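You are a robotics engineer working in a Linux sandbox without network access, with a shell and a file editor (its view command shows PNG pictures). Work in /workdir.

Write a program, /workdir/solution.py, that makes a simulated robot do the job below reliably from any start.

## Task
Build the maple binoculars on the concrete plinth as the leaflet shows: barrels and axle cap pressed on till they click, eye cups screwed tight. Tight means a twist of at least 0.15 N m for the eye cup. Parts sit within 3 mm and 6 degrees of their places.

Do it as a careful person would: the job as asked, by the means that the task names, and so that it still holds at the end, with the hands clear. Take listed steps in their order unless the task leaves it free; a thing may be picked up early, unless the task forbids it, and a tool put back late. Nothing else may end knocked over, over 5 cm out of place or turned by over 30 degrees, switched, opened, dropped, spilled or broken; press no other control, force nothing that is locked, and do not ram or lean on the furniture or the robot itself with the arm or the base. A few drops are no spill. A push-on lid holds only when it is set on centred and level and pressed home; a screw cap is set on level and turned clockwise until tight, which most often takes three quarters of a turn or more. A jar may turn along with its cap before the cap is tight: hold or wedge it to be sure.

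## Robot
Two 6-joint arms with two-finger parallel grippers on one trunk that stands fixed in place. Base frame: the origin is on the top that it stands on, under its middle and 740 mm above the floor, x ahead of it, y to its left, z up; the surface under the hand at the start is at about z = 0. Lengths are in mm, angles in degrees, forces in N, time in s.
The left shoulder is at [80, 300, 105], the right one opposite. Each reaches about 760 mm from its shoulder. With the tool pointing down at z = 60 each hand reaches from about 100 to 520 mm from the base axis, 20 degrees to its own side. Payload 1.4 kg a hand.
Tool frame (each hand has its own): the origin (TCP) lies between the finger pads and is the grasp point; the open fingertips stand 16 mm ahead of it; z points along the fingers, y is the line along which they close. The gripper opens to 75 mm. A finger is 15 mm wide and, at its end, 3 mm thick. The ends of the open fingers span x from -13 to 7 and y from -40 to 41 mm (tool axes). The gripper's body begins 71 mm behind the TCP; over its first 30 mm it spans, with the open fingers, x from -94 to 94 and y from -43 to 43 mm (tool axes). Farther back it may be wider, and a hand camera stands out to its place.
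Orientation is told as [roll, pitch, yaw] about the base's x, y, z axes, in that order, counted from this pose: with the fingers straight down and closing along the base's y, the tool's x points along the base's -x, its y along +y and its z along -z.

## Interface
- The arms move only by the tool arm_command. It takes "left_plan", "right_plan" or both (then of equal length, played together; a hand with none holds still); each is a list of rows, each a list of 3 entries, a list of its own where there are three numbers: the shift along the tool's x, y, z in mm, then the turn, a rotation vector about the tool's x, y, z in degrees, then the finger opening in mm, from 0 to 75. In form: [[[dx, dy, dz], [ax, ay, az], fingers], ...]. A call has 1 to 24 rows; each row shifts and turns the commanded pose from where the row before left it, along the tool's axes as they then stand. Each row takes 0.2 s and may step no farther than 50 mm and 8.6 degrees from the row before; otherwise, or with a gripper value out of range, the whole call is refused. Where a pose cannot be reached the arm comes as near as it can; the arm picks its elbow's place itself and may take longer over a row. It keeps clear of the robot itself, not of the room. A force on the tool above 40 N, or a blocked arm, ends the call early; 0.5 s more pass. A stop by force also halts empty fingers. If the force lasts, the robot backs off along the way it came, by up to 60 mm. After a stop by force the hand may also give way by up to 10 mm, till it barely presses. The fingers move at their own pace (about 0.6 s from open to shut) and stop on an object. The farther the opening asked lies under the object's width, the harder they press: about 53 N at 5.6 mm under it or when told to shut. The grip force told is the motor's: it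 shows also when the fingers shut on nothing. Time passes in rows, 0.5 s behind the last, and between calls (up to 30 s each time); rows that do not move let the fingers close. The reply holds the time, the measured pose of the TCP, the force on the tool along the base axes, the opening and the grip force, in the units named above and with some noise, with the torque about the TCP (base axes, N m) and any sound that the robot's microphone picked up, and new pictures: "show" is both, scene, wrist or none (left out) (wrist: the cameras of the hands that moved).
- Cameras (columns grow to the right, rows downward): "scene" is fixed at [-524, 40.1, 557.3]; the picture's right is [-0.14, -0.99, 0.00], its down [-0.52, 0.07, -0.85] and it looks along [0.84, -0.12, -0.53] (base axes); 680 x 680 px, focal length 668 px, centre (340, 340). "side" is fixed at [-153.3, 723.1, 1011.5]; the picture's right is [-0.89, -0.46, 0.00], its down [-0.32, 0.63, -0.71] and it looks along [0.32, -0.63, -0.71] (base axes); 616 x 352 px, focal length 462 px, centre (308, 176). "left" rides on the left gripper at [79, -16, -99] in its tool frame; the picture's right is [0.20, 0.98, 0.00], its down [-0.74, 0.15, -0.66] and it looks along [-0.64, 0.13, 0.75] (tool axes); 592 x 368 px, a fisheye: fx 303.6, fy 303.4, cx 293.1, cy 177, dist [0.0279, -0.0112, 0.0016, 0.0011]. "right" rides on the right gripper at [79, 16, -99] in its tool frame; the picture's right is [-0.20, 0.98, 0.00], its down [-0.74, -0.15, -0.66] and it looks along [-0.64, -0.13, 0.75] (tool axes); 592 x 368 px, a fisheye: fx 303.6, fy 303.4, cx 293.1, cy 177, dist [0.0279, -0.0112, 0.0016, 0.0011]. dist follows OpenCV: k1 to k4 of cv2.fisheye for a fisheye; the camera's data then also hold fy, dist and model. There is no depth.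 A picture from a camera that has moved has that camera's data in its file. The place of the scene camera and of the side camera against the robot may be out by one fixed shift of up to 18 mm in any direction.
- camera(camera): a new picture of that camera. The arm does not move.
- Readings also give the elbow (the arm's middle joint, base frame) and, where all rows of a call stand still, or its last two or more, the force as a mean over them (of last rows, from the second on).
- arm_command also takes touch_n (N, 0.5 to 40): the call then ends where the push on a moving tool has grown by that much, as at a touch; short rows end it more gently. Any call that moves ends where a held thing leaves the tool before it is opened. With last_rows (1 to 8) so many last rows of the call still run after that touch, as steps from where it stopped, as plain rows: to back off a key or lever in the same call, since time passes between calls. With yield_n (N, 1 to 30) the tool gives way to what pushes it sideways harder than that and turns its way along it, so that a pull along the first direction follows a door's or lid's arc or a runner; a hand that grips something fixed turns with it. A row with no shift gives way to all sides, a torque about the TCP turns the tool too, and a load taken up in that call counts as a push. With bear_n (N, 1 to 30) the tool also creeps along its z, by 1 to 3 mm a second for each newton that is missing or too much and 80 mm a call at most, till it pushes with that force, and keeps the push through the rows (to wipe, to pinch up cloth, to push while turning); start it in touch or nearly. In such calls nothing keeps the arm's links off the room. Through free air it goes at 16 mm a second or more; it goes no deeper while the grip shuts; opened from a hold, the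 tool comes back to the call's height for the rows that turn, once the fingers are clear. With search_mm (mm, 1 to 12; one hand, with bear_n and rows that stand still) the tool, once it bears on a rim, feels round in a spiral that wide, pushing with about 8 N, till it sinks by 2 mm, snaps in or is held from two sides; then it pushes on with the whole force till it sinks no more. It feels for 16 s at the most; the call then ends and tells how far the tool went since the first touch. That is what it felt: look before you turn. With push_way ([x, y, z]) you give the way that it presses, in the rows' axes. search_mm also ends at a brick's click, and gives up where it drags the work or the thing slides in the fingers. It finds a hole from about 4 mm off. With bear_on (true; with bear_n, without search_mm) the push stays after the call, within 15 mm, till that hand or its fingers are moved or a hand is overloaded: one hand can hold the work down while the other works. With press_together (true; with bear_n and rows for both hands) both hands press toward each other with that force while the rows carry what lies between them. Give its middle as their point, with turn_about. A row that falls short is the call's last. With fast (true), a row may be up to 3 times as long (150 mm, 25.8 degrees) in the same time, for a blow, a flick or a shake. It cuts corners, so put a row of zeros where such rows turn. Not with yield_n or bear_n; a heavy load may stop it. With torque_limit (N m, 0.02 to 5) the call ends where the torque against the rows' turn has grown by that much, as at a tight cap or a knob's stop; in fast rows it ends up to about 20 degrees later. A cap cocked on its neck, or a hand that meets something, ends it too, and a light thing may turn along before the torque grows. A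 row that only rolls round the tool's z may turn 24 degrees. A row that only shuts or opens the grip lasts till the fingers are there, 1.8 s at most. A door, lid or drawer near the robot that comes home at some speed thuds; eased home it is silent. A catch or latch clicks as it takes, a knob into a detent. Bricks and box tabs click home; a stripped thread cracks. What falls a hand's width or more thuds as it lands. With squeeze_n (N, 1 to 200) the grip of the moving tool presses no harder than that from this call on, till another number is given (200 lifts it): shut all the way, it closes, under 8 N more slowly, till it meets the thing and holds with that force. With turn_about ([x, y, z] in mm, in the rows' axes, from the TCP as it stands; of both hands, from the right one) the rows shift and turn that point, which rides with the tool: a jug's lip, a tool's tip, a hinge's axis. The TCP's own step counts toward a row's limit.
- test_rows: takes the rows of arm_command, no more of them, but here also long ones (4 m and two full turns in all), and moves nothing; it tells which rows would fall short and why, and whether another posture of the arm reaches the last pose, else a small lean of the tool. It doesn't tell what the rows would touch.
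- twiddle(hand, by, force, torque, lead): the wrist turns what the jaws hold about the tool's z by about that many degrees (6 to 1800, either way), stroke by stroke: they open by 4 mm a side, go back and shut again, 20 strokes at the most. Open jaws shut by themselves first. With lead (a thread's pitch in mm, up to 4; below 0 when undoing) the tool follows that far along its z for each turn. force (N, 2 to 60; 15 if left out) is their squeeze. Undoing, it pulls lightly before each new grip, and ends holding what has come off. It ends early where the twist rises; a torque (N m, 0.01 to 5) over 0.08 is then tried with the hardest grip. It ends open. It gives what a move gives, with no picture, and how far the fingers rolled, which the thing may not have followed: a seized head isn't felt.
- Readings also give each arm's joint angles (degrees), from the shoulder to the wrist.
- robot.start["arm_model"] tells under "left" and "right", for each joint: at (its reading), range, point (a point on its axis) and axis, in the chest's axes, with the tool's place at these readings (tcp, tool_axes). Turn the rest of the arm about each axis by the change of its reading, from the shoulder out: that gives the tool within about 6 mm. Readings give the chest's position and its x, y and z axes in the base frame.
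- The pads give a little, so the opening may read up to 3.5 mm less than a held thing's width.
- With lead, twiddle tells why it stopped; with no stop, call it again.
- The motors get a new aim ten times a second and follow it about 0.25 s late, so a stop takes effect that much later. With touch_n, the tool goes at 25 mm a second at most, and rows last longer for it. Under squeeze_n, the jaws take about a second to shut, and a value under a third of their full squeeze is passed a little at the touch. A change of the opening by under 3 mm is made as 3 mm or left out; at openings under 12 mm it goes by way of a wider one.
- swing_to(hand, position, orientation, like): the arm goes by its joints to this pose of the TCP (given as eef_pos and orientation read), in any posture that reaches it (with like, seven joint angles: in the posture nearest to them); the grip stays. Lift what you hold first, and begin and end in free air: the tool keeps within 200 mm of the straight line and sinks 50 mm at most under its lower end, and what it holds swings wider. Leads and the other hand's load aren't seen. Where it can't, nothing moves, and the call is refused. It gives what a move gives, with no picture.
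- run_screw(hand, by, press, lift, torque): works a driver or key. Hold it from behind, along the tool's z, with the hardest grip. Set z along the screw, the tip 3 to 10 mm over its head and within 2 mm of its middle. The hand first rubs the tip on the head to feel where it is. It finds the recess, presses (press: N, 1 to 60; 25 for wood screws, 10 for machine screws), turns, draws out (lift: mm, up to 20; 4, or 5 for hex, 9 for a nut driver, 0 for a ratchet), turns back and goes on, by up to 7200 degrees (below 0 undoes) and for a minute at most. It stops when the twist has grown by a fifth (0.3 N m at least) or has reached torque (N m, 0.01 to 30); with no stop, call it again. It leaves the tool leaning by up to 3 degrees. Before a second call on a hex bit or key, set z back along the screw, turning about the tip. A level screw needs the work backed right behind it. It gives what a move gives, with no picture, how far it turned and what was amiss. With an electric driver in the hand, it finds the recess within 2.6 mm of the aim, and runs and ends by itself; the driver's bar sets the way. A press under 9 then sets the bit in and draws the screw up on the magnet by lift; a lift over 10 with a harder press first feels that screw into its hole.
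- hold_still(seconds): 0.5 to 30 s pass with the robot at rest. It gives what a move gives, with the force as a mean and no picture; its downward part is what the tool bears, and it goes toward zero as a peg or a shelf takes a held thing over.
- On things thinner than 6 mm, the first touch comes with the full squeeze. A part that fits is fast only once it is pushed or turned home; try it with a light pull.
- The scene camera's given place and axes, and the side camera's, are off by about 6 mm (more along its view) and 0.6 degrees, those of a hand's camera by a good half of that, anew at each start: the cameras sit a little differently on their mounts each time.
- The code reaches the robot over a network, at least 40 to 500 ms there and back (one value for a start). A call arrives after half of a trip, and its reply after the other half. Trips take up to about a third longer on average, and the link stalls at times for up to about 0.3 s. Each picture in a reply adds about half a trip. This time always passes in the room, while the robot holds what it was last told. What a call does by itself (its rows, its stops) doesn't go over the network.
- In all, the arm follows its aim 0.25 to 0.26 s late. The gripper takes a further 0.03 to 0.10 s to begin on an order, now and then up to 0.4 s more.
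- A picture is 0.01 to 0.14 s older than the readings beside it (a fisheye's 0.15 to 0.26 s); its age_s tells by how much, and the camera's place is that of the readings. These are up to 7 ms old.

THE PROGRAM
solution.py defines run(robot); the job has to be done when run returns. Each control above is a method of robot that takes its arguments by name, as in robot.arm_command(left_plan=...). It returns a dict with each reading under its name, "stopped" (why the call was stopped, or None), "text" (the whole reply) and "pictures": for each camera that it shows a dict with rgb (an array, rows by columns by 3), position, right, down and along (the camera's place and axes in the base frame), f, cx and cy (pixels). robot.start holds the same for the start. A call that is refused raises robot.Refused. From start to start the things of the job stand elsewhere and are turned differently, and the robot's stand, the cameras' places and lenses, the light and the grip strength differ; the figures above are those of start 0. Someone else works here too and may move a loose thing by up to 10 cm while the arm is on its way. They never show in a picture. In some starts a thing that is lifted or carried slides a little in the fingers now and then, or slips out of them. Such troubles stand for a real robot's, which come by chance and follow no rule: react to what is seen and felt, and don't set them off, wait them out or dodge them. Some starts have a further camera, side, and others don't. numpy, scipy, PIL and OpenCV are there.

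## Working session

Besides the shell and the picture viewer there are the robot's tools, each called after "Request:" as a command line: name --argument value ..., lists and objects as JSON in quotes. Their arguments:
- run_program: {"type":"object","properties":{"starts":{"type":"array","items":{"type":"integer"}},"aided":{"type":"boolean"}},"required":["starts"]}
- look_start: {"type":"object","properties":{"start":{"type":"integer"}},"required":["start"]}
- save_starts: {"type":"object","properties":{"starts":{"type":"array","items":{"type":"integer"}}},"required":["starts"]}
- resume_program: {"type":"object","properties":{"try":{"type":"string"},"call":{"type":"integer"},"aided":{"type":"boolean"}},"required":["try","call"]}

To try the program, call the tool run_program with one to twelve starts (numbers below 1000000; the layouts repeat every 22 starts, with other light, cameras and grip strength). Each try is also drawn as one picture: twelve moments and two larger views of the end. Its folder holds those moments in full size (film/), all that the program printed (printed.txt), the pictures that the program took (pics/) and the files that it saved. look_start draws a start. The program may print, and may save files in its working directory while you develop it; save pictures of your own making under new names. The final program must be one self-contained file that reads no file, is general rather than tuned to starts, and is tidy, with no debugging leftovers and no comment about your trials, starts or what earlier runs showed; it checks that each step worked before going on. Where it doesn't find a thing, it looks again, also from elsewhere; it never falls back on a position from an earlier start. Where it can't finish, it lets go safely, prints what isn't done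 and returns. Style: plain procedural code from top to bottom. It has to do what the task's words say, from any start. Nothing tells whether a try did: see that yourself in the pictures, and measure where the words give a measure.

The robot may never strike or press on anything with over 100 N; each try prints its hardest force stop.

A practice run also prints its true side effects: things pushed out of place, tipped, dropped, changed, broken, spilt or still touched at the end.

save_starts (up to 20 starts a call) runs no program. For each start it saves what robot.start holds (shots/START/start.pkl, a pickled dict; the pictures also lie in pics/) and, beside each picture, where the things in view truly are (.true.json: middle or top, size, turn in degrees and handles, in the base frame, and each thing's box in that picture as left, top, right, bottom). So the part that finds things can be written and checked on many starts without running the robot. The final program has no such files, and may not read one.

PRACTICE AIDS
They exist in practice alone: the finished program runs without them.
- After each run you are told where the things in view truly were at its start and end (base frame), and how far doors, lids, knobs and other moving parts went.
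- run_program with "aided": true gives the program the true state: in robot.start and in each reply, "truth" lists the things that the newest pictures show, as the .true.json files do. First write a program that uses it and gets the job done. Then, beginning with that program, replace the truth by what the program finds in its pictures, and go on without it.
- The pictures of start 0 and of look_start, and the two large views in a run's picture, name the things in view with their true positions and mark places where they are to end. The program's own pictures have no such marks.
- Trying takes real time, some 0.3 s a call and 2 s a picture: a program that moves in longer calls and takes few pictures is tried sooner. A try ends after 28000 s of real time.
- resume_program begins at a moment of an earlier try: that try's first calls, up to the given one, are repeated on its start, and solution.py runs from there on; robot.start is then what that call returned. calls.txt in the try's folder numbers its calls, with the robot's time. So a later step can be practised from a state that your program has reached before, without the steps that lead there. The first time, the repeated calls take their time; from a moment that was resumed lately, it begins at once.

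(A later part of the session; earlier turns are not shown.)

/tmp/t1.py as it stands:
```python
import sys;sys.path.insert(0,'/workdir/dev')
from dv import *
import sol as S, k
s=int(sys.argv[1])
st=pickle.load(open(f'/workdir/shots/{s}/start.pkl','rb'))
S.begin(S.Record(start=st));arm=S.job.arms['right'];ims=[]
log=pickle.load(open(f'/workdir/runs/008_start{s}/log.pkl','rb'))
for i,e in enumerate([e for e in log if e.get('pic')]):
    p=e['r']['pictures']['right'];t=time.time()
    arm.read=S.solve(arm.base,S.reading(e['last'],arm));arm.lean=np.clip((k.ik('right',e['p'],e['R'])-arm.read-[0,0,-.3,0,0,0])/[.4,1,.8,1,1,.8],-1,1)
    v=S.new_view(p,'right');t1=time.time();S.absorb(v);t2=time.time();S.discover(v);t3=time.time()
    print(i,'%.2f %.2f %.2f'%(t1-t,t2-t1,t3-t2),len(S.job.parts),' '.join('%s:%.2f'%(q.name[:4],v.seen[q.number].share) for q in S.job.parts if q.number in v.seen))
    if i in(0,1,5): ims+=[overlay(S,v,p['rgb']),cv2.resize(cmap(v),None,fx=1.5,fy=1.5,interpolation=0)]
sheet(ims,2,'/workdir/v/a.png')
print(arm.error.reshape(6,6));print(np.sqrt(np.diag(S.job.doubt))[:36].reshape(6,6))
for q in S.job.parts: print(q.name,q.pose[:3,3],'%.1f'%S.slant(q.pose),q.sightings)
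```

```bash
cd /workdir; cat src/7_hand.py
```

```text
# ---------------------------------------------------------------- ways to hold a part

PINCH = shift(0.7, 0, 10)  # the point between the pads that is put on a part's axis
ALL_ROUND = np.arange(0, 360, 15)
TILTS = (-42, -36, -30, -24, -12, 0, 10, 17, 25, 35, 44, 49)


def site(width, tips, x=0, yaws=ALL_ROUND, cost=0):
    """A place to grip an upright part: its width there, the fingertips' height, and the ways the hand may face."""
    return Record(width=width, tips=tips, x=x, yaws=yaws, cost=cost)


SITES = {
    "lens hood": [site(56, 13)],
    "lens": [site(41, 6.5)],
    "barrel": [site(15.8, 55)],
    "bridge": [site(42, 2, yaws=(0, 180)), site(6.6, 35, cost=4)],
    "prism housing": [site(48, 10, yaws=(0, 180)), site(6.6, 38, x=20, cost=4)],
    "yoke": [site(30.2, 2, x=x, yaws=(0, 180), cost=abs(x) / 8) for x in (0, -14, 14, -29, 29)],
    "focus ring": [site(26.4, 2.5)],
    "dioptre ring": [site(26.4, 2.5)],
    "axle cap": [site(16.2, 3)],
    "long eyepiece": [site(24.2, 8)],
    "short eyepiece": [site(24.2, 3)],
    "eye cup": [site(31, 8)],
}


def lies(pose):
    return slant(pose) > 45


def lying_pose(form, x, y, yaw):
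    return shift(x, y, form.lying[1]) @ turn(2, yaw) @ turn(1, form.lying[0])


def grips(part, pose):
    """The ways to grip a part that rests at this pose, in groups of one width: tool poses in the part's axes."""
    if lies(pose):
        rolls, yaws, tilts = grid((-30, -15, 0, 15, 30), (0, 180), np.arange(-40, 56, 6)).T
        z = 16 if part.name == "barrel" else part.form.height / 2
        level = inv(pose) @ shift(*apply(pose, z * UP)) @ turn(2, heading(pose[:, 2]))
        width = -2 * side_distance(next(layer for layer in part.form.layers if layer.z1 > z), z * UP)
        return [Record(tools=turn(2, rolls) @ level @ pointing(yaws, tilts) @ inv(PINCH), width=width,
                       tilts=tilts, cost=(rolls / 20) ** 2)]
    groups = []
    for place in SITES[part.name]:
        yaws, tilts = grid(place.yaws, TILTS).T
        tools = shift(place.x) @ pointing(yaws, tilts) @ inv(PINCH)
        tools[:, 2, 3] += place.tips + 6 * np.cos(tilts * DEG) + 6.3 * np.abs(np.sin(tilts * DEG))
        groups.append(Record(tools=tools, width=place.width, tilts=tilts, cost=place.cost + ((tilts - 10) / 20) ** 2))
    return groups


def wide(width):
    return min(width + 18, 75)


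def away(tools):
    """The direction in which the hand comes and goes."""
    return unit(UP - tools[..., :3, 2])


def hand_cost(arm, tools, opening, rise=0, ignore=()):
    """How awkward it is for the hand to stand at these poses, to leave them, and to come down on them by rise.

    At the top of the rise it may lean by a few degrees.
    """
    poses = np.stack([tools] * 4)
    poses[1:, :, 2, 3] += np.array([3, 3, 3 + rise])[:, None]
    poses[2, :, :3, 3] += 20 * away(tools)
    joints = solve(true_base(arm), poses)
    margins, room = slack(arm, joints), np.zeros(len(tools))
    margin = (margins + np.array([0, 0, 4, 4])[:, None]).min(0)
    for stage in joints[1:4 if rise else 3]:
        fine = np.flatnonzero((margin > 2) & (room >= 0))
        if len(fine):
            clear = clearance(arm, stage[fine], opening, ignore, laden=False)
            room[fine] = np.where(clear < 3, -1, np.maximum(room[fine], 20 / np.maximum(clear, 3)))
    return np.where((margin > 2) & (room >= 0), room + 25 / np.maximum(margin, 2), np.inf)


def holds(part, pose, ignore=()):
    """The grips by which the arms can take a part from this pose, each with its cost."""
    found = []
    for arm, group in itertools.product(job.arms.values(), grips(part, pose)):
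        cost = group.cost + hand_cost(arm, pose @ group.tools, wide(group.width), ignore=[part, *ignore])
        order = [i for i in np.argsort(cost) if np.isfinite(cost[i])]
        if not part.form.period and not lies(pose):
            order = list({group.tilts[i]: i for i in order[::-1]}.values())
        if order:
            found.append(Record(arm=arm, tools=group.tools[order], cost=cost[order], width=group.width))
    return found


def cheapest(options):
    return min((option for option in options if option), key=lambda option: option.cost, default=None)


def best_grip(part, ways, goals, rise=0, ignore=()):
    """Of these ways to take a part, the easiest that also takes it to one of the goals; or None."""
    options = []
    for way in ways:
        tools = (goals[:, None] @ way.tools).reshape(-1, 4, 4)
        cost = hand_cost(way.arm, tools, way.width + 10, rise, [part, *ignore]).reshape(len(goals), -1) + way.cost
        cost += np.array([(slant(goal) / 15) ** 2 * (not lies(goal)) for goal in goals])[:, None]
        goal, tool = np.unravel_index(cost.argmin(), cost.shape)
        if np.isfinite(cost.min()):
            options.append(Record(part=part, arm=way.arm, tool=way.tools[tool], width=way.width, goal=goals[goal],
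                                  cost=cost.min() + (way.arm is not job.working)))
    return cheapest(options)


# ---------------------------------------------------------------- taking and leaving

def in_hand(part):
    """A held part's pose in the tool's axes."""
    return mount(part.holder) @ part.pose


def lead_point(arm):
    """The point of the hand that matters: the held part's origin, or the pinch of the fingers."""
    return in_hand(held_by(arm)) if held_by(arm) else PINCH


def straight(arm, goal, pace=4):
    """The postures that take the hand's lead point straight to a pose."""
    return glide(arm, posture(arm), lead_point(arm), goal, pace)


def way_off(arm, joints, ignore=()):
    """Postures that lead from these joints into free air, or as far as there is room."""
    tool = tool_pose(arm, joints)
    direction = UP if held_by(arm) else away(tool)
    path = glide(arm, joints, lead_point(arm), shift(*120 * direction) @ tool @ lead_point(arm), 10.1)
    room = clearance(arm, np.vstack([joints, path]), arm.opening, ignore, laden=False)
    free = (clearance(arm, path, arm.opening) > ROOM + 6) & (lowest(arm, path) > TALLEST_PART + 10)
    cramped = room[2:] < min(room[:2].min() - 1, 8)
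    return path[:np.argmax(np.r_[free[:-1] | cramped, True]) + 1]


def way_to(arm, goal, ignore=()):
    """Postures that take the hand's lead point from free air to just short of a pose."""
    joints = solve(true_base(arm), goal @ inv(lead_point(arm)))
    if slack(arm, joints) < -8:
        raise Trouble(f"the {arm.name} arm does not reach")
    return way_off(arm, glide(arm, joints, lead_point(arm), goal, 10)[-1], ignore)[::-1]


def leave(arm):
    """Takes the hand from where it has worked into free air."""
    free_move(arm, way_off(arm, posture(arm)))


def sight(arm, part):
    """Looks at a part, which has to be where it is thought to be."""
    before = part.pose
    if part.number not in look(arm).seen or all(other is not part for other in job.parts):
        forget(part)
        raise Trouble(f"the {part.name} is not where it was")
    if norm(gap(before, part.pose)[:3]) > 12:
        raise Trouble(f"the {part.name} has moved")


def weighing(axes, tolerances):
    """Weights for a miss, from tolerances along and about these axes."""
    return block_diag(axes[:3, :3].T, axes[:3, :3].T) / np.array(tolerances, float)[:, None]


def surround(grip):
    """Brings the open fingers round a part."""
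    arm, part = grip.arm, grip.part
    tool = part.pose @ grip.tool
    drive(arm, straight(arm, shift(z=1.5) @ tool @ PINCH))
    if settle(arm, PINCH, tool @ PINCH, weighing(turn(2, heading(tool[:, 1])), [1.5, 1.2, 0.9, 1.5, 1.2, 2])) > 3:
        raise Trouble(f"the hand does not get round the {part.name}")


def pick(grip):
    """Grips a part, measures how it sits in the hand, and lifts it."""
    arm, part = grip.arm, grip.part
    take_over(arm)
    arm.opening = wide(grip.width)
    travel(arm, way_to(arm, part.pose @ grip.tool @ PINCH, [part])[0])
    sight(arm, part)
    free_move(arm, way_to(arm, part.pose @ grip.tool @ PINCH, [part]))
    sight(arm, part)
    surround(grip)
    set_fingers(arm, 0)
    if not grip.width - 5 < arm.width < grip.width + 2:
        add_doubt(part, [5, 5, 0, 0, 0, 10])
        set_fingers(arm, wide(grip.width))
        raise Trouble(f"the grip on the {part.name} has failed")
    arm.opening = max(grip.width - 10, 0)
    tool = tool_pose(arm)
    part.pose = shift(*tool[:2, 1] * (tool[:3, 1] @ (tool - part.pose @ grip.tool)[:3, 3])) @ part.pose
    add_doubt(part, [1, 1, 0.1, 0.7, 0.7, 3])
    view = look(arm)
    by_state = seen_by_state(view, part)
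    doubt = by_state @ job.doubt @ by_state.T
    part.pose, part.holder, part.width, part.planned = seen_pose(view, part), arm, arm.width, grip.goal @ grip.tool
    set_doubt(part.slot, np.zeros(6))
    job.doubt[part.slot, part.slot] = doubt
    leave(arm)


def check_hold(arm):
    """Looks, and makes sure that the part is still in the hand."""
    part = held_by(arm)
    if arm.width < part.width - 3:
        job.dropped.add(part.name)
        forget(part)
        raise Trouble(f"the {part.name} has slipped out")
    return look(arm)


def let_go(arm, pose, spreads):
    """Opens the hand. The part is expected to come to rest at this pose."""
    part = held_by(arm)
    part.pose, part.holder = pose, None
    reset_doubt(part, spreads)
    set_fingers(arm, part.width + 12)


def touch_down(part, pose):
    """The pose lowered or raised till the part touches the table."""
    return shift(z=-apply(pose, part.form.skin)[:, 2].min()) @ pose


def put_down(arm):
    """Sets the held part on the table as planned. A part that leans a little rights itself."""
    part = held_by(arm)

    def lowered():
        return touch_down(part, part.planned @ in_hand(part))

    travel(arm, way_to(arm, lowered())[0])
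    check_hold(arm)
    free_move(arm, way_to(arm, lowered()))
    check_hold(arm)
    for _ in range(3):
        height = apply(world_pose(part), part.form.skin)[:, 2].min()
        if height > 0.7:
            drive(arm, straight(arm, shift(z=-height - 2) @ world_pose(part)))
    pose = world_pose(part)
    if lies(pose):
        rest = lying_pose(part.form, *pose[:2, 3], heading(pose[:, 2]))
    else:
        rest = shift(*pose[:2, 3]) @ turn(2, heading(pose[:, 0]))
    let_go(arm, rest, [3, 3, 0.15, 0.15, 0.15, 3])
    leave(arm)
    sight(arm, part)
```

```bash
cd /workdir; cat src/8_build.py src/9_run.py; cat dev/t2.py dev/zm.py dev/dv.py build.py dev/ed.py
```

```text
# ---------------------------------------------------------------- the leaflet

def leaflet_steps(plinth):
    """The steps in their order. Sides count from the plinth's label: -1 is left, 1 is right.

    A part goes over or into its guides (a step, and x and z of the guide's top) till it lies on its bed.
    """
    steps = []

    def step(name, guides, bed, level, side=0):
        steps.append(Record(name=name, guides=guides, bed=bed, level=level, side=side, part=None, number=len(steps)))
        return steps[-1]

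    base, sides = Record(part=plinth), (-1, 1)
    hoods = {side: step("lens hood", [(base, side * BARREL_X, 32)], base, 22.3) for side in sides}
    for side in sides:
        step("lens", [(hoods[side], 0, 33)], hoods[side], 25)
    pegs = {side: (step("barrel", [(hoods[side], 0, 33)], hoods[side], 25), 0, 75) for side in sides}
    bridge = step("bridge", [pegs[-1], pegs[1]], pegs[-1][0], 53)
    pins = {side: (step("prism housing", [pegs[side]], bridge, 10, side), 20, 78) for side in sides}
    yoke = step("yoke", [pins[-1], pins[1]], pins[-1][0], 32)
    focus = step("focus ring", [(bridge, 0, 74)], yoke, 11)
    dioptre = step("dioptre ring", [pins[1]], yoke, 11)
    step("axle cap", [(bridge, 0, 74)], focus, 13)
    left = step("long eyepiece", [pins[-1]], yoke, 11)
    right = step("short eyepiece", [pins[1]], dioptre, 12)
    step("eye cup", [pins[-1]], left, 26)
    step("eye cup", [pins[1]], right, 14)
    return steps


def standing(step):
    return step.part.pose if step.part else seat(step)[0]


def seat(step):
    """Where a step's part belongs, as the parts under it now stand, and how far above that it meets its guides."""
    tops = np.array([apply(standing(guide), np.array([x, 0, z])) for guide, x, z in step.guides])
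    bed = standing(step.bed)
    facing = heading(tops[1] - tops[0]) if len(tops) > 1 else heading(bed[:, 0]) + 180 * (step.side > 0)
    level = (bed @ [*apply(inv(bed), tops.mean(0))[:2], step.level, 1])[2]
    return shift(*tops.mean(0)[:2], level) @ turn(2, facing), tops[:, 2].max() - level


def spins(form, spacing=360):
    """The turns about its own axis that leave a part looking alike."""
    return turn(2, np.arange(0, 360, form.period or spacing))


DROP = {"lens": 3}  # let go this far above the seat, as the fingers cannot follow
PRESSED, SCREWED = ("barrel", "axle cap"), ("eye cup",)
HOVER = 3
PLAY = 0.55  # between a part and its guide


def grip_for(step, part, pose):
    """The best way to take a part from this pose straight to its seat, once the steps before are done; or None."""
    if lies(pose):
        return None
    before = [other for other in job.steps[:step.number] if not other.part]
    gone = [other for other in job.parts if not other.built and other.name in {s.name for s in before} - {step.name}]
    job.planned = [fixture(SHAPES[other.name], seat(other)[0]) for other in before]
    place, depth = seat(step)
    goals = shift(z=DROP.get(part.name, 0)) @ place @ spins(part.form, 20)
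    grip = best_grip(part, holds(part, pose, gone), goals, depth + 2, gone)
    job.planned = []
    return grip


# ---------------------------------------------------------------- moving a part to where it can be taken

def spots(part, arms):
    """Free places on the table for a part, the handiest for these arms first."""
    room = free_room(part) - part.form.size * 0.75
    radii = [norm(CELLS - arm.base[:3, 3], axis=1) for arm in job.arms.values()]
    mover = np.min([norm(CELLS - arm.base[:3, 3], axis=1) for arm in arms], 0)
    plinth = named("plinth")[0]
    builder = radii[np.argmin([norm(plinth.pose[:3, 3] - arm.base[:3, 3]) for arm in job.arms.values()])]
    cost = 150 / np.clip(room, 1, 60) + ((mover - 340) / 150) ** 2 + ((builder - 320) / 150) ** 2
    cost += 3 * np.exp(-distance_to(plinth.form.layers, apply(inv(plinth.pose), CELLS)) / 60)
    cost[(room < 15) | (CELLS[:, 0] < 20)] = np.inf
    while np.isfinite(cost.min()):
        spot = CELLS[cost.argmin()]
        cost[norm(CELLS - spot, axis=1) < 35] = np.inf
        yield spot


def set_downs(part, spot, leaning):
    """The poses in which a part may be let go to stand on a spot. One that was lying may be left leaning."""
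    if leaning:
        return np.array([touch_down(part, shift(*spot) @ turn(2, yaw) @ turn(1, lean))
                         for yaw in ALL_ROUND[::2] for lean in (0, 14, 28)])
    return shift(*spot) @ turn(2, job.random.uniform(0, 360, 1) if part.form.period else ALL_ROUND)


def move_nearer(step, part):
    """Moves a part, standing it up if it lies, to a place from where it can be taken to its seat."""
    def standing_on(spot):
        grip = best_grip(part, ways, set_downs(part, spot, lies(part.pose)), 10)
        return grip, grip and grip_for(step, part, grip.goal if part.form.period else shift(*spot))

    def lying_on(spot):
        grip = best_grip(part, ways, lying_pose(part.form, *spot[:2], job.random.uniform(0, 360))[None], 10)
        return grip, grip and best_grip(part, holds(part, grip.goal), set_downs(part, spot, True), 10)

    ways = holds(part, part.pose)
    if not ways:
        raise Trouble(f"the {part.name} is out of reach")
    for attempt in (standing_on, lying_on) if lies(part.pose) else (standing_on,):
        options = []
        for spot in itertools.islice(spots(part, [way.arm for way in ways]), 24):
            grip, onward = attempt(spot)
            if onward:
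                grip.cost += onward.cost
                options.append(grip)
            if len(options) == 4:
                break
        if options:
            grip = cheapest(options)
            pick(grip)
            return put_down(grip.arm)
    raise Trouble(f"there is no way to bring the {part.name} nearer")


# ---------------------------------------------------------------- putting a part on

def best_spin(arm, step):
    """How to turn the held part about its axis so that the hand has the most room at the seat."""
    part = held_by(arm)
    (place, depth), options = seat(step), spins(part.form, 10)
    tools = shift(z=DROP.get(part.name, 0)) @ place @ options @ inv(in_hand(part))
    cost = hand_cost(arm, tools, part.width + 10, depth + 2)
    planned = np.array([norm(rotvec(tool @ inv(part.planned))) for tool in tools])
    return options[np.argmin(np.minimum(cost, 50) + planned / 30)]


def off_seat(part, step):
    """How a part stands against its seat: x, y and z in the seat's axes, and its turn about the vertical."""
    pose = inv(seat(step)[0]) @ world_pose(part)
    return np.r_[pose[:3, 3], wrap(heading(pose[:, 0]), part.form.period) if part.form.period else 0]


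def by_seat(step, spin, offset):
    """The pose that stands against the seat by such an offset."""
    return seat(step)[0] @ shift(*offset[:3]) @ turn(2, offset[3]) @ spin


def bring_over(arm, step):
    """Carries the held part to just above its guides. Gives its turn about its axis."""
    part, spin = held_by(arm), best_spin(arm, step)

    def over(height):
        return by_seat(step, spin, [0, 0, seat(step)[1] + height, 0])

    travel(arm, way_to(arm, over(HOVER))[0])
    check_hold(arm)
    free_move(arm, way_to(arm, over(HOVER)))
    check_hold(arm)
    free_move(arm, straight(arm, over(HOVER + 1)))
    settle(arm, in_hand(part), over(HOVER + 1), weighing(np.eye(4), [1.5, 1.5, 2, 0.7, 0.7, 1 if part.form.period else 6]))
    return spin


def shoulder_sweep(arm, point):
    """How the shoulder shifts and turns the hand at this point for each mm that it raises it."""
    sweep = jacobian(chain(true_base(arm), posture(arm)), point)[:, 1]
    return sweep / sweep[2]


def dip(arm, distance):
    """Lowers the held part by the shoulder alone, which stirs no other joint."""
    start = posture(arm)
    rate = jacobian(chain(true_base(arm), start), world_pose(held_by(arm))[:3, 3])[2, 1]
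    drive(arm, np.linspace(start, start - np.eye(6)[1] * distance / rate, 4)[1:])


def line_up(arm, step, spin, offset):
    """Holds the part so that a dip takes it through this offset. Gives the offset that it will truly pass."""
    part = held_by(arm)
    tolerances = [0.25, 0.25, 2, 3, 3, {0: 8, 180: 0.3, 360: 0.8}[part.form.period]]
    for attempt in range(8):
        check_hold(arm)
        entry = by_seat(step, spin, offset)
        sweep = shoulder_sweep(arm, entry[:3, 3])
        weights = weighing(np.eye(4), tolerances) @ (np.eye(6) - np.outer(sweep * [1, 1, 0, 1, 1, 1], np.eye(6)[2]))
        goal = nudge(entry, sweep * HOVER)
        if norm(weights @ gap(world_pose(part), goal)) < 1.2 + 0.1 * attempt:
            break
        settle(arm, in_hand(part), goal, weights * 0.8, 2)
    now = off_seat(part, step)
    return now - (now[2] - offset[2]) * np.r_[sweep[:3] @ seat(step)[0][:3, :3], 0]


def engage(arm, step, spin):
    """Tries the held part on its guides till it goes in. Gives the offset at which it did.

    A picture leaves the part's place in doubt, most of all along the line of sight. That doubt is kept as a cloud
    of possible errors, which each blocked try thins out by where and how high it was blocked.
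    """
    part = held_by(arm)
    place, depth = seat(step)
    sight_line = unit(place[:3, 3] + depth * UP - (tool_pose(arm) @ mount(arm))[:3, 3]) @ place[:3, :3]
    errors = job.random.normal(size=(2000, 4)) * [0.35, 0.35, 0.3, 0.3]
    errors += np.outer(job.random.normal(size=2000), np.r_[sight_line, 0])
    belief = np.ones(len(errors))
    span = part.form.layers[0].x1 * (len(step.guides) > 1)

    def fits(offsets):
        miss = offsets[..., None, :] + errors
        return 1 / (1 + (np.hypot(miss[..., 0], np.abs(miss[..., 1]) + span * DEG * np.abs(miss[..., 3])) / PLAY) ** 6)

    for _ in range(16):
        options = -errors[job.random.choice(len(errors), 150, p=belief / belief.sum())] * [1, 1, 1, span > 0]
        offset = line_up(arm, step, spin, options[np.argmax(fits(options) @ belief)] + [0, 0, depth, 0])
        for _ in range(3):
            before = off_seat(part, step)[2] - depth
            dip(arm, max(before, 0) + 5)
            height = off_seat(part, step)[2] - depth
            if height < -3:
                return offset
            if before - height < 1 or height > 0:
                break
        belief *= (1.02 - fits(offset)) * (0.03 + np.exp(-0.5 * ((height + errors[:, 2]) / 0.8) ** 2))
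        dip(arm, min(height, 0) - HOVER - 1.5)
    raise Trouble(f"the {part.name} does not go on")


def slide_home(arm, step, spin, offset):
    """Lowers the part down its guides, and jiggles it where it catches."""
    part, goal = held_by(arm), DROP.get(step.name, 0)
    for attempt in range(10):
        jiggle = job.random.normal(size=4) * [1, 1, 0, 2] * (attempt > 1)
        depth = max(goal - 2, off_seat(part, step)[2] - (40 if attempt == 0 else 8))
        drive(arm, straight(arm, by_seat(step, spin, np.r_[offset[:2], depth, offset[3]] + jiggle), 3))
        if off_seat(part, step)[2] < goal + 1.2 or (attempt and step.name in PRESSED + SCREWED):
            return
    raise Trouble(f"the {part.name} sticks on its way down")


def strain_for(arm, force):
    """How far the commands have to lead the joints for the held part to bear down with this force."""
    rates = jacobian(chain(true_base(arm), posture(arm)), world_pose(held_by(arm))[:3, 3])
    lead = -force * rates[2] / DEG / 1000 / STIFFNESS
    return lead + np.sign(lead) * np.ptp(arm.lag, axis=0) / 2 * (JOINTS == 1)


def press_home(arm, step):
    """Presses the held part straight down, harder each time, till it clicks."""
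    rest, heard = rest_aim(arm, posture(arm)), False
    for low, high in ((0, 10), (10, 18), (18, 25), (25, 31)):
        reply = command(arm, [rest + strain_for(arm, force) for force in np.linspace(low, high, 5)[1:]])
        heard = "click" in reply["text"]
        if heard or arm.aim is None:
            break
    command(arm, [rest_aim(arm, posture(arm))] * 2)
    if not heard:
        raise Trouble(f"the {step.name} does not click")


def put_on(arm, step):
    part = held_by(arm)
    spin = bring_over(arm, step)
    offset = engage(arm, step, spin)
    slide_home(arm, step, spin, offset)
    if step.name in PRESSED:
        press_home(arm, step)
    let_go(arm, by_seat(step, np.eye(4), [0, 0, 0, 0]), [0.7, 0.7, 1, 0.7, 0.7, 1.5])
    part.built, step.part = True, part
    leave(arm)
    look(arm)


# ---------------------------------------------------------------- the job

MOST_PARTS = 20


def begin(robot):
    start = robot.start
    vars(job).clear()
    vars(job).update(robot=robot, arms={}, parts=[], leaflet=[], planned=[], dropped=set(), table_colour={}, working=None,
                     walls=np.array([[1.0, 0, -2000]]), surveyed=False,
                     doubt=np.zeros((2 * ERRORS + 6 * MOST_PARTS,) * 2), random=np.random.default_rng(0))
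    job.fixtures = [fixture(POST, shift()), fixture(POLE, shift(z=55) @ turn(1, -19))]
    for i, (name, y) in enumerate((("right", -300), ("left", 300))):
        model = start["arm_model"][name]
        left, _, right = np.linalg.svd(np.array(model["tool_axes"]).T)
        tool = shift(*model["tcp"]) @ shift(z=105.1)
        tool[:3, :3] = left @ right
        camera = inv(tool) @ picture_pose(start["pictures"][name])
        arm = Record(name=name, base=shift(60, y), mount=camera, balls=hand_balls(camera[:3, 3]),
                     slot=slice(ERRORS * i, ERRORS * (i + 1)), error=ERROR_MEAN.copy(), lag=LAG.copy(),
                     kick=np.array([KICK, KICK]), aim=None, read=np.zeros(6), told=np.zeros(6), opening=75.0)
        set_doubt(arm.slot, ERROR_SPREAD)
        job.arms[name] = arm
        job.fixtures.append(fixture(ARM_BASE, arm.base))
    take_readings(start)
    for arm in job.arms.values():
        arm.view = new_view(start["pictures"][arm.name], arm.name)


def loose(step):
    return [part for part in named(step.name) if not part.built]


def prepare():
    """Stands the barrels up and moves the parts that could not be taken to their seats, before the work is tall."""
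    taken = []
    for step in job.steps:
        for _ in range(4):
            parts = [part for part in loose(step) if all(part is not other for other in taken)]
            grip = cheapest(grip_for(step, part, part.pose) for part in parts)
            if grip:
                taken.append(grip.part)
                break
            move_nearer(step, parts[0])


def carry_out(step):
    for _ in range(4):
        grip = cheapest(grip_for(step, part, part.pose) for part in loose(step))
        if grip:
            pick(grip)
            return put_on(grip.arm, step)
        move_nearer(step, loose(step)[0])
def run(robot):
    import sys,time;sys.path.insert(0,'/workdir/dev');import hooks
    H=hooks.install(globals(),robot);H.load('021_start3/st/0117');arm=job.arms['right']
    old=job.steps;job.steps=leaflet_steps(named('plinth')[0])
    for a,b in zip(old,job.steps): b.part=a.part
    try:
        put_on(arm,job.steps[2]);H.say('PLACED',off_seat(job.steps[2].part,job.steps[2]))
        for step in job.steps[3:4]:
            found=[(g.cost,arm,part,g) for arm in job.arms.values() for part in named(step.name) if not part.built for g in [grip_for(step,arm,part,part.pose)] if g]
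            _,arm,part,g=min(found,key=lambda e:e[0])
            pick(arm,part,g);put_on(arm,step)
            H.say('PLACED',off_seat(part,step))
    except Exception: hooks.out(hooks.traceback.format_exc());print(hooks.traceback.format_exc()[-300:])
    H.snap('end');H.finish()
import sys;sys.path.insert(0,'/workdir/dev')
from dv import *
def raw(run,n): return cv2.imdecode(pickle.load(open(f'/workdir/runs/{run}/ov/{n:04d}.pkl','rb'))['png'],1)[...,::-1]
def zm(items,crop=(200,40,420,200),sc=3.5,cols=2,name='a',both=True):
    ims=[]
    for run,n in items:
        run=glob.glob('/workdir/runs/'+run+'*')[0].split('/')[-1]
        im=bright(np.ascontiguousarray(raw(run,n)))[::-1,::-1]
        im=cv2.resize(np.ascontiguousarray(im[crop[1]:crop[3],crop[0]:crop[2]]),None,fx=sc,fy=sc,interpolation=cv2.INTER_CUBIC);cv2.putText(im,f'{run} {n}',(3,14),0,.5,(0,255,255));ims.append(im)
        if both:
            o=cv2.imread(f'/workdir/runs/{run}/ov/{n:04d}.jpg');c=[int(v*1.5) for v in crop];ims.append(cv2.resize(o[c[1]:c[3],c[0]:c[2]],im.shape[1::-1],interpolation=cv2.INTER_CUBIC))
    sheet(ims,cols,f'/workdir/v/{name}.png')
import sys,pickle,time,json,glob;sys.path.insert(0,'/workdir/dev')
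import numpy as np,cv2
from sheet import sheet,bright
np.set_printoptions(precision=2,suppress=True,linewidth=200)
def overlay(S,view,rgb,sc=1.5,crop=None,parts=None):
    im=cv2.resize(bright(rgb[...,::-1]),None,fx=sc,fy=sc,interpolation=cv2.INTER_CUBIC)
    for p in (parts or S.job.parts):
        if p.holder not in (None,view.arm) or not S.in_picture(view,p): continue
        A=S.seen_pose(view,p);P,_=S.visible_edges(view,p,A)
        for u in (S.project(view,S.apply(A,P))+.5)*sc-.5:
            im[min(int(u[1]+.5),im.shape[0]-1),min(int(u[0]+.5),im.shape[1]-1)]=(0,255,255) if p.number in view.seen else (255,0,255)
    for c in cv2.findContours(view.hand,cv2.RETR_LIST,cv2.CHAIN_APPROX_SIMPLE)[0]: cv2.polylines(im,[(c*sc).astype(np.int32)],True,(255,128,0))
    if crop: im=im[int(crop[1]*sc):int(crop[3]*sc),int(crop[0]*sc):int(crop[2]*sc)]
    return np.ascontiguousarray(im[::-1,::-1])
PAL=np.array([(60,140,60),(150,150,150),(200,230,230),(110,190,240),(30,60,130),(0,0,255),(255,80,0),(0,220,255),(160,120,60),(0,0,0)],np.uint8)
def cmap(view): return np.ascontiguousarray(PAL[view.colours][::-1,::-1])
def things(s):
    th={}
    for f in sorted(glob.glob(f'/workdir/shots/{s%22}/pics/*.true.json')):
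        for t in json.load(open(f))['things']: th[(t['name'],tuple(t['centre']))]=t
    return list(th.values())
def log(run):
    out=[];f=open(f'/workdir/runs/{run}/log.pkl','rb')
    try:
        while True: out.append(pickle.load(f))
    except EOFError: return out
def recs(f):
    out=[];f=open(f,'rb')
    try:
        while True: out.append(pickle.load(f))
    except EOFError: return out
def show(run,nums,cols=2,crop=None,sc=1,name='a'):
    ims=[]
    for n in nums:
        im=cv2.imread(f'/workdir/runs/{run}/ov/{n:04d}.jpg')
        if crop: im=im[crop[1]:crop[3],crop[0]:crop[2]].copy();cv2.putText(im,str(n),(3,14),0,.5,(0,255,255))
        ims.append(cv2.resize(im,None,fx=sc,fy=sc,interpolation=cv2.INTER_CUBIC))
    sheet(ims,cols,f'/workdir/v/{name}.png')
#!/usr/bin/env python3
# usage: build.py [devtail.py]  -> solution.py (and dev/sol.py without the tail)
import glob,sys
src=''.join(open(f).read() for f in sorted(glob.glob('/workdir/src/[0-9]*.py')))
open('/workdir/dev/sol.py','w').write(src)
if len(sys.argv)>1:
    if sys.argv[1]=='final': open('/workdir/solution.py','w').write(src)
    else: open('/workdir/solution.py','w').write(src+''.join('\n\n'+open(f).read() for f in sys.argv[1:]))
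print(len(src.split('\n')),'lines')
def sub(f,a,b,n=1):
    f='/workdir/'+f;s=open(f).read();assert a in s,(f,a);open(f,'w').write(s.replace(a,b) if n==0 else s.replace(a,b,n))
def cut(f,a,b,new):
    f='/workdir/'+f;s=open(f).read();i=s.index(a);j=s.index(b,i+1) if b else len(s);open(f,'w').write(s[:i]+new+s[j:])
```

```bash
cd /workdir; ./build.py dev/t1.py
```

```text
2015 lines
```

Request:
run_program --starts '[9,3,1,5]'

```text
start 9: the program ran to its end; ended at 208 s after 91 calls; force stops 0; side effects: bn housing0 is still touched; picture: runs/023_start9/film.png
truly, at the start (base frame, mm): concrete plinth middle [298.0, -125.0, 16.0], turned -88.0 degrees; axle bridge middle [416.0, -18.0, 37.0], turned 83.0 degrees; eyepiece yoke middle [416.0, -178.0, 6.0], turned -88.0 degrees; lens hood middle [131.0, -14.0, 17.0], turned 30.0 degrees; objective lens middle [283.0, 53.0, 8.0], turned -167.0 degrees; prism housing middle [436.0, 231.0, 39.0], turned 166.0 degrees; lens hood middle [138.0, -139.0, 17.0], turned -56.0 degrees; objective lens middle [186.0, -282.0, 8.0], turned -150.0 degrees; prism housing middle [267.0, -284.0, 39.0], turned 95.0 degrees; long eyepiece middle [217.0, 204.0, 13.0], turned 43.0 degrees; short eyepiece middle [460.0, -460.0, 7.0], turned 70.0 degrees; dioptre ring middle [498.0, -352.0, 6.0], turned -89.0 degrees; focus ring middle [459.0, 114.0, 7.0], turned -157.0 degrees; maple barrel middle [342.0, 319.0, 24.0], turned -69.0 degrees; eye cup middle [252.0, 120.0, 9.0], turned -127.0 degrees; maple barrel middle [380.0, -340.0, 24.0], turned -153.0 degrees
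truly, at the end (base frame, mm): concrete plinth middle [298.0, -125.0, 16.0], turned -88.0 degrees; axle bridge middle [416.0, -18.0, 37.0], turned 83.0 degrees; eyepiece yoke middle [416.0, -178.0, 6.0], turned -88.0 degrees; lens hood middle [131.0, -14.0, 17.0], turned 30.0 degrees; objective lens middle [283.0, 53.0, 8.0], turned -167.0 degrees; prism housing middle [441.0, 234.0, 39.0], turned 165.0 degrees; lens hood middle [138.0, -139.0, 17.0], turned -56.0 degrees; objective lens middle [186.0, -282.0, 8.0], turned -150.0 degrees; prism housing middle [267.0, -284.0, 39.0], turned 95.0 degrees; long eyepiece middle [217.0, 204.0, 13.0], turned 43.0 degrees; short eyepiece middle [460.0, -460.0, 7.0], turned 70.0 degrees; dioptre ring middle [498.0, -352.0, 6.0], turned -89.0 degrees; focus ring middle [459.0, 114.0, 7.0], turned -157.0 degrees; maple barrel middle [342.0, 319.0, 24.0], turned -69.0 degrees; eye cup middle [252.0, 120.0, 9.0], turned -127.0 degrees; maple barrel middle [171.0, -616.0, 38.0], turned -170.0 degrees
aise Trouble(f"the hand does not get round the {part.name}")
<run_path>.Trouble: the hand does not get round the barrel

calls 91 looks 31 real 273 cpu 13 []

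start 3: the program ran to its end; ended at 213 s after 98 calls; force stops 0; side effects: none; picture: runs/023_start3/film.png
truly, at the start (base frame, mm): concrete plinth middle [358.0, -205.0, 16.0], turned 122.0 degrees; axle bridge middle [426.0, -83.0, 37.0], turned 161.0 degrees; eyepiece yoke middle [623.0, -346.0, 6.0], turned 51.0 degrees; lens hood middle [271.0, -36.0, 17.0], turned -114.0 degrees; objective lens middle [123.0, 66.0, 8.0], turned -177.0 degrees; prism housing middle [176.0, -117.0, 39.0], turned -170.0 degrees; lens hood middle [222.0, -290.0, 17.0], turned -151.0 degrees; objective lens middle [404.0, -378.0, 8.0], turned 74.0 degrees; prism housing middle [725.0, -298.0, 39.0], turned 38.0 degrees; long eyepiece middle [231.0, 83.0, 13.0], turned 25.0 degrees; short eyepiece middle [600.0, -249.0, 7.0], turned -68.0 degrees; dioptre ring middle [509.0, -286.0, 6.0], turned 28.0 degrees; focus ring middle [160.0, 195.0, 7.0], turned 38.0 degrees; maple barrel middle [349.0, 139.0, 24.0], turned -145.0 degrees; eye cup middle [354.0, 15.0, 9.0], turned 113.0 degrees; maple barrel middle [512.0, -517.0, 24.0], turned -168.0 degrees
truly, at the end (base frame, mm): concrete plinth middle [358.0, -205.0, 16.0], turned 122.0 degrees; axle bridge middle [426.0, -83.0, 37.0], turned 161.0 degrees; eyepiece yoke middle [623.0, -346.0, 6.0], turned 51.0 degrees; lens hood middle [271.0, -36.0, 17.0], turned -114.0 degrees; objective lens middle [123.0, 66.0, 8.0], turned -177.0 degrees; prism housing middle [176.0, -117.0, 39.0], turned -170.0 degrees; lens hood middle [222.0, -290.0, 17.0], turned -151.0 degrees; objective lens middle [404.0, -378.0, 8.0], turned 74.0 degrees; prism housing middle [725.0, -298.0, 39.0], turned 38.0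 degrees; long eyepiece middle [231.0, 83.0, 13.0], turned 25.0 degrees; short eyepiece middle [600.0, -249.0, 7.0], turned -68.0 degrees; dioptre ring middle [509.0, -286.0, 6.0], turned 28.0 degrees; focus ring middle [160.0, 195.0, 7.0], turned 38.0 degrees; maple barrel middle [278.0, -504.0, 38.0], turned 86.0 degrees; eye cup middle [354.0, 15.0, 9.0], turned 113.0 degrees; maple barrel middle [377.0, -583.0, 38.0], turned -141.0 degrees
 raise Trouble(f"the hand does not get round the {part.name}")
<run_path>.Trouble: the hand does not get round the yoke

calls 98 looks 28 real 279 cpu 11 []

start 1: the program ran to its end; ended at 300 s after 97 calls; force stops 0; side effects: none; picture: runs/023_start1/film.png
truly, at the start (base frame, mm): concrete plinth middle [375.0, -214.0, 16.0], turned -47.0 degrees; axle bridge middle [146.0, -5.0, 37.0], turned -45.0 degrees; eyepiece yoke middle [267.0, -102.0, 6.0], turned 16.0 degrees; lens hood middle [182.0, -181.0, 17.0], turned 85.0 degrees; objective lens middle [239.0, -315.0, 8.0], turned -160.0 degrees; prism housing middle [196.0, 150.0, 39.0], turned 116.0 degrees; lens hood middle [356.0, -362.0, 17.0], turned -100.0 degrees; objective lens middle [656.0, -438.0, 8.0], turned 179.0 degrees; prism housing middle [432.0, -437.0, 39.0], turned -148.0 degrees; long eyepiece middle [180.0, 43.0, 13.0], turned -77.0 degrees; short eyepiece middle [620.0, -323.0, 7.0], turned 87.0 degrees; dioptre ring middle [477.0, -199.0, 6.0], turned 118.0 degrees; focus ring middle [69.0, -152.0, 7.0], turned 12.0 degrees; maple barrel middle [271.0, 74.0, 24.0], turned 138.0 degrees; eye cup middle [329.0, 0.0, 9.0], turned -151.0 degrees; maple barrel middle [508.0, -294.0, 24.0], turned -128.0 degrees
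truly, at the end (base frame, mm): concrete plinth middle [375.0, -214.0, 16.0], turned -47.0 degrees; axle bridge middle [146.0, -5.0, 37.0], turned -45.0 degrees; eyepiece yoke middle [267.0, -102.0, 6.0], turned 16.0 degrees; lens hood middle [182.0, -181.0, 17.0], turned 85.0 degrees; objective lens middle [239.0, -315.0, 8.0], turned -160.0 degrees; prism housing middle [196.0, 150.0, 39.0], turned 116.0 degrees; lens hood middle [356.0, -362.0, 17.0], turned -100.0 degrees; objective lens middle [656.0, -438.0, 8.0], turned 179.0 degrees; prism housing middle [432.0, -437.0, 39.0], turned -148.0 degrees; long eyepiece middle [180.0, 43.0, 13.0], turned -77.0 degrees; short eyepiece middle [620.0, -323.0, 7.0], turned 87.0 degrees; dioptre ring middle [477.0, -199.0, 6.0], turned 118.0 degrees; focus ring middle [69.0, -152.0, 7.0], turned 12.0 degrees; maple barrel middle [271.0, 74.0, 24.0], turned 138.0 degrees; eye cup middle [329.0, 0.0, 9.0], turned -151.0 degrees; maple barrel middle [508.0, -294.0, 24.0], turned -128.0 degrees
 line 1426, in search
    raise Trouble("not found: " + ", ".join(lacking()))
<run_path>.Trouble: not found: focus ring

calls 97 looks 35 real 357 cpu 14 []

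start 5: the program ran to its end; ended at 166 s after 77 calls; force stops 0; side effects: none; picture: runs/023_start5/film.png
truly, at the start (base frame, mm): concrete plinth middle [359.0, -176.0, 16.0], turned -121.0 degrees; axle bridge middle [446.0, -51.0, 37.0], turned 128.0 degrees; eyepiece yoke middle [461.0, -230.0, 6.0], turned 55.0 degrees; lens hood middle [323.0, 192.0, 17.0], turned -96.0 degrees; objective lens middle [226.0, 29.0, 8.0], turned 18.0 degrees; prism housing middle [131.0, 80.0, 39.0], turned 70.0 degrees; lens hood middle [396.0, -549.0, 17.0], turned 10.0 degrees; objective lens middle [493.0, -432.0, 8.0], turned -20.0 degrees; prism housing middle [574.0, -237.0, 39.0], turned 32.0 degrees; long eyepiece middle [322.0, 41.0, 13.0], turned 84.0 degrees; short eyepiece middle [625.0, -411.0, 7.0], turned 65.0 degrees; dioptre ring middle [507.0, -330.0, 6.0], turned 138.0 degrees; focus ring middle [244.0, -307.0, 7.0], turned -56.0 degrees; maple barrel middle [260.0, -88.0, 24.0], turned 110.0 degrees; eye cup middle [124.0, -135.0, 9.0], turned 175.0 degrees; maple barrel middle [344.0, -380.0, 24.0], turned -61.0 degrees
truly, at the end (base frame, mm): concrete plinth middle [359.0, -176.0, 16.0], turned -121.0 degrees; axle bridge middle [446.0, -51.0, 37.0], turned 128.0 degrees; eyepiece yoke middle [461.0, -230.0, 6.0], turned 55.0 degrees; lens hood middle [323.0, 192.0, 17.0], turned -96.0 degrees; objective lens middle [226.0, 29.0, 8.0], turned 18.0 degrees; prism housing middle [131.0, 80.0, 39.0], turned 70.0 degrees; lens hood middle [396.0, -549.0, 17.0], turned 10.0 degrees; objective lens middle [493.0, -432.0, 8.0], turned -20.0 degrees; prism housing middle [574.0, -237.0, 39.0], turned 32.0 degrees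; long eyepiece middle [322.0, 41.0, 13.0], turned 84.0 degrees; short eyepiece middle [625.0, -411.0, 7.0], turned 65.0 degrees; dioptre ring middle [507.0, -330.0, 6.0], turned 138.0 degrees; focus ring middle [244.0, -307.0, 7.0], turned -56.0 degrees; maple barrel middle [287.0, -499.0, 38.0], turned -158.0 degrees; eye cup middle [124.0, -135.0, 9.0], turned 175.0 degrees; maple barrel middle [369.0, -385.0, 38.0], turned -166.0 degrees
, in sight
    raise Trouble(f"the {part.name} is not where it was")
<run_path>.Trouble: the barrel is not where it was

calls 77 looks 24 real 254 cpu 10 []
```

```bash
cd /workdir/runs; for s in 9 3 5; do echo "== $s"; grep -v '^    [0-9]' 023_start$s/log.txt | tail -n +19 | cut -c1-230; done
```

```text
== 9
[49] look r 17  pli0:84
[52] look r 17  pli0:85
[56] look r 17  
[58] look r 17  
[60] look r 18  
[60] label_sign -> -4.8
[60] label_sign -> -4.8
[60] label_sign -> -4.8
[60] move_nearer barrel
[60]  pick right barrel2 at [ 413. -317.] slant 101 w 57 cost 7.3 tilt 44 q [-15.  -4. 137.  12. -27. -33.] -> [ 164. -616.    7.] slant 14 q [-98.  26. 113.  50. -42.  76.]
[62]   look r 18  pli0:96
[64]   look r 18  pli0:73 hou1:97 bar2:52
[65]   settle 0 steps [ 0.62 -1.03  0.11  0.07 -0.4  -0.04] -> [ 0.62 -1.03  0.11  0.07 -0.4  -0.04] 0.9
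[67]   look r 18  pli0:94 bar2:54
[68]  pick -> width 55.1 in hand off plan [ 1.02  1.67 -1.7  -0.72  0.39 -1.49]
[72]  look r 18 HELD 65% step [-0.29 -0.05  0.32 -0.11 -0.44 -0.14] pli0:92 bar2:65
[74]  look r 18 HELD 57% step [-0.23  0.    0.13 -0.11 -0.46 -0.14] bar2:58
[78]  look r 18  pli0:100
[78] move_nearer -> [ 163.57 -607.39    0.05] slant 0.1
[78] move_nearer barrel
[78]  pick left barrel4 at [335. 361.] slant 101 w 57 cost 11.0 tilt -39 q [-19.  26. 112.  59. -40.  42.] -> [180.  88.   7.] slant 14 q [-81. -18. 149.  25. -41. -52.]
[82]   look l 18  
[84]   look l 18  bar4:92
[91]   settle 6 steps [ 0.87  0.76 -5.3  -0.24  0.42  0.19] -> [-0.34  1.02 -3.91 -0.23  0.89  0.05] 4.5
Traceback (most recent call last):
  File "solution.py", line 2023, in run
    prepare()
    ~~~~~~~^^
  File "solution.py", line 2005, in prepare
    move_nearer(step, parts[0])
    ~~~~~~~~~~~^^^^^^^^^^^^^^^^
  File "/workdir/dev/hooks.py", line 71, in w
    try: r=f(*a,**k)
           ~^^^^^^^^
  File "solution.py", line 1809, in move_nearer
    pick(grip)
    ~~~~^^^^^^
  File "/workdir/dev/hooks.py", line 71, in w
    try: r=f(*a,**k)
           ~^^^^^^^^
  File "solution.py", line 1623, in pick
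    surround(grip)
    ~~~~~~~~^^^^^^
  File "solution.py", line 1611, in surround
    raise Trouble(f"the hand does not get round the {part.name}")
<run_path>.Trouble: the hand does not get round the barrel

== 3
[39]  pick right barrel3 at [388. 152.] slant 101 w 57 cost 8.6 tilt 43 q [52. 33. 94.  7.  0. 21.] -> [ 276. -504.    7.] slant 14 q [-13.  16. 130.  40.  44. -88.]
[41]   look r 18  cup7:75
[43]   look r 18  bar3:58
[50]   settle 6 steps [ 1.55 -1.   -3.73 -0.37  0.19 -0.29] -> [0.15 0.13 1.64 0.16 0.14 0.3 ] 1.8
[52]   look r 18  bar3:57
[53]  pick -> width 54.4 in hand off plan [-0.73  0.53 -2.03  0.04  0.63  0.45]
[56]  look r 18 HELD 57% step [-0.19 -0.02  0.16 -0.02 -0.25 -0.03] bar3:58
[58]  look r 18 HELD 57% step [-0.31  0.01  0.05 -0.07 -0.57 -0.09] bar3:58
[64]  look r 18  
[64] move_nearer -> [ 271.4  -503.34    0.08] slant 0.1
[64] move_nearer barrel
[64]  pick right barrel4 at [ 540. -514.] slant 101 w 57 cost 6.9 tilt 44 q [-32.  35.  86.  24. -28. -34.] -> [ 364. -584.    7.] slant 14 q [-63.  38.  95.  48. -43.  88.]
[67]   look r 18  
[69]   look r 18  bar4:57
[74]   settle 4 steps [ 0.59 -0.21 -5.38  0.26  0.41 -0.09] -> [ 0.14 -0.05  0.3   0.01  0.1  -0.01] 0.4
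[76]   look r 18  bar4:56
[77]  pick -> width 54.7 in hand off plan [ 0.61  0.61 -0.32  0.05  0.69  0.32]
[80]  look r 18 HELD 73% step [-0.59 -0.03  0.54 -0.18 -0.78 -0.27] SLID pli0:88 bar4:74
[82]  look r 18 HELD 62% step [ 0.01 -0.08 -0.05  0.03 -0.    0.05] pli0:96 bar4:63
[86]  look r 18  pli0:81
[86] move_nearer -> [ 362.66 -585.37    0.03] slant 0.1
[86] move_nearer yoke
[86]  pick right yoke12 at [ 616. -357.] slant 0 w 30 cost 30.0 tilt 35 q [-13.  64.  35.  64. -30. -57.] -> [ 380. -480.    0.] slant 0 q [-18.  23. 103.  49.  35.  81.]
[89]   look r 18  
[91]   look r 18  yok12:79 rin15:72
[98]   settle 6 steps [ -6.97  -0.26 -10.11   0.18   2.15  -0.19] -> [ 0.83 -0.53  5.23 -0.11 -0.11  0.49] 5.9
Traceback (most recent call last):
  File "solution.py", line 2023, in run
    prepare()
    ~~~~~~~^^
  File "solution.py", line 2005, in prepare
    move_nearer(step, parts[0])
    ~~~~~~~~~~~^^^^^^^^^^^^^^^^
  File "/workdir/dev/hooks.py", line 71, in w
    try: r=f(*a,**k)
           ~^^^^^^^^
  File "solution.py", line 1809, in move_nearer
    pick(grip)
    ~~~~^^^^^^
  File "/workdir/dev/hooks.py", line 71, in w
    try: r=f(*a,**k)
           ~^^^^^^^^
  File "solution.py", line 1623, in pick
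    surround(grip)
    ~~~~~~~~^^^^^^
  File "solution.py", line 1611, in surround
    raise Trouble(f"the hand does not get round the {part.name}")
<run_path>.Trouble: the hand does not get round the yoke

== 5
[39]   look r 18  pli0:80 bar1:89 cup14:61
[44]   settle 4 steps [ 0.75 -0.18 -2.06  0.01 -0.06 -0.31] -> [-0.24  0.61 -0.43  0.12 -0.1  -0.04] 0.7
[46]   look r 18  pli0:85 bar1:88 cup14:62
[47]  pick -> width 54.3 in hand off plan [-1.19  0.09 -0.35  0.07  0.2   0.3 ]
[51]  look r 18 HELD 85% step [-0.13 -0.25  0.14  0.13  1.2  -0.24] SLID pli0:74 bar1:86
[53]  look r 18 HELD 88% step [-1.17 -0.02  0.89 -0.02 -1.31  0.07] SLID pli0:56 bar1:89
[57]  look r 18  pli0:73
[57] move_nearer -> [ 286.26 -495.16   -0.01] slant 0.1
[57] move_nearer barrel
[57]  pick right barrel2 at [ 325. -343.] slant 101 w 57 cost 10.2 tilt -22 q [-25.  29.  97.  73. -12.  34.] -> [ 388. -376.   13.] slant 28 q [-28.  -1. 136.  12. -41. -45.]
[60]   look r 18  bar2:72
[62]   look r 18  bar2:59 rin6:100
[65]   settle 2 steps [-1.84  1.01 -2.11  0.3   0.55 -0.08] -> [ 0.42 -0.2  -0.35 -0.13 -0.53  0.12] 0.7
[67]   look r 18  bar2:57 rin6:96
[68]  pick -> width 54.9 in hand off plan [-0.34 -0.1   0.33 -0.13 -0.04 -0.46]
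[71]  look r 18 HELD 64% step [-0.42 -0.32  0.68  0.03 -0.14 -0.2 ] pli0:78 bar2:65
[73]  look r 18 HELD 63% step [-0.2  -0.14  0.34  0.02  0.19 -0.1 ] pli0:86 bar2:64
[77]  look r 18  pli0:79
Traceback (most recent call last):
  File "solution.py", line 2023, in run
    prepare()
    ~~~~~~~^^
  File "solution.py", line 2005, in prepare
    move_nearer(step, parts[0])
    ~~~~~~~~~~~^^^^^^^^^^^^^^^^
  File "/workdir/dev/hooks.py", line 71, in w
    try: r=f(*a,**k)
           ~^^^^^^^^
  File "solution.py", line 1810, in move_nearer
    return put_down(grip.arm)
  File "solution.py", line 1687, in put_down
    sight(arm, part)
    ~~~~~^^^^^^^^^^^
  File "solution.py", line 1595, in sight
    raise Trouble(f"the {part.name} is not where it was")
<run_path>.Trouble: the barrel is not where it was
```

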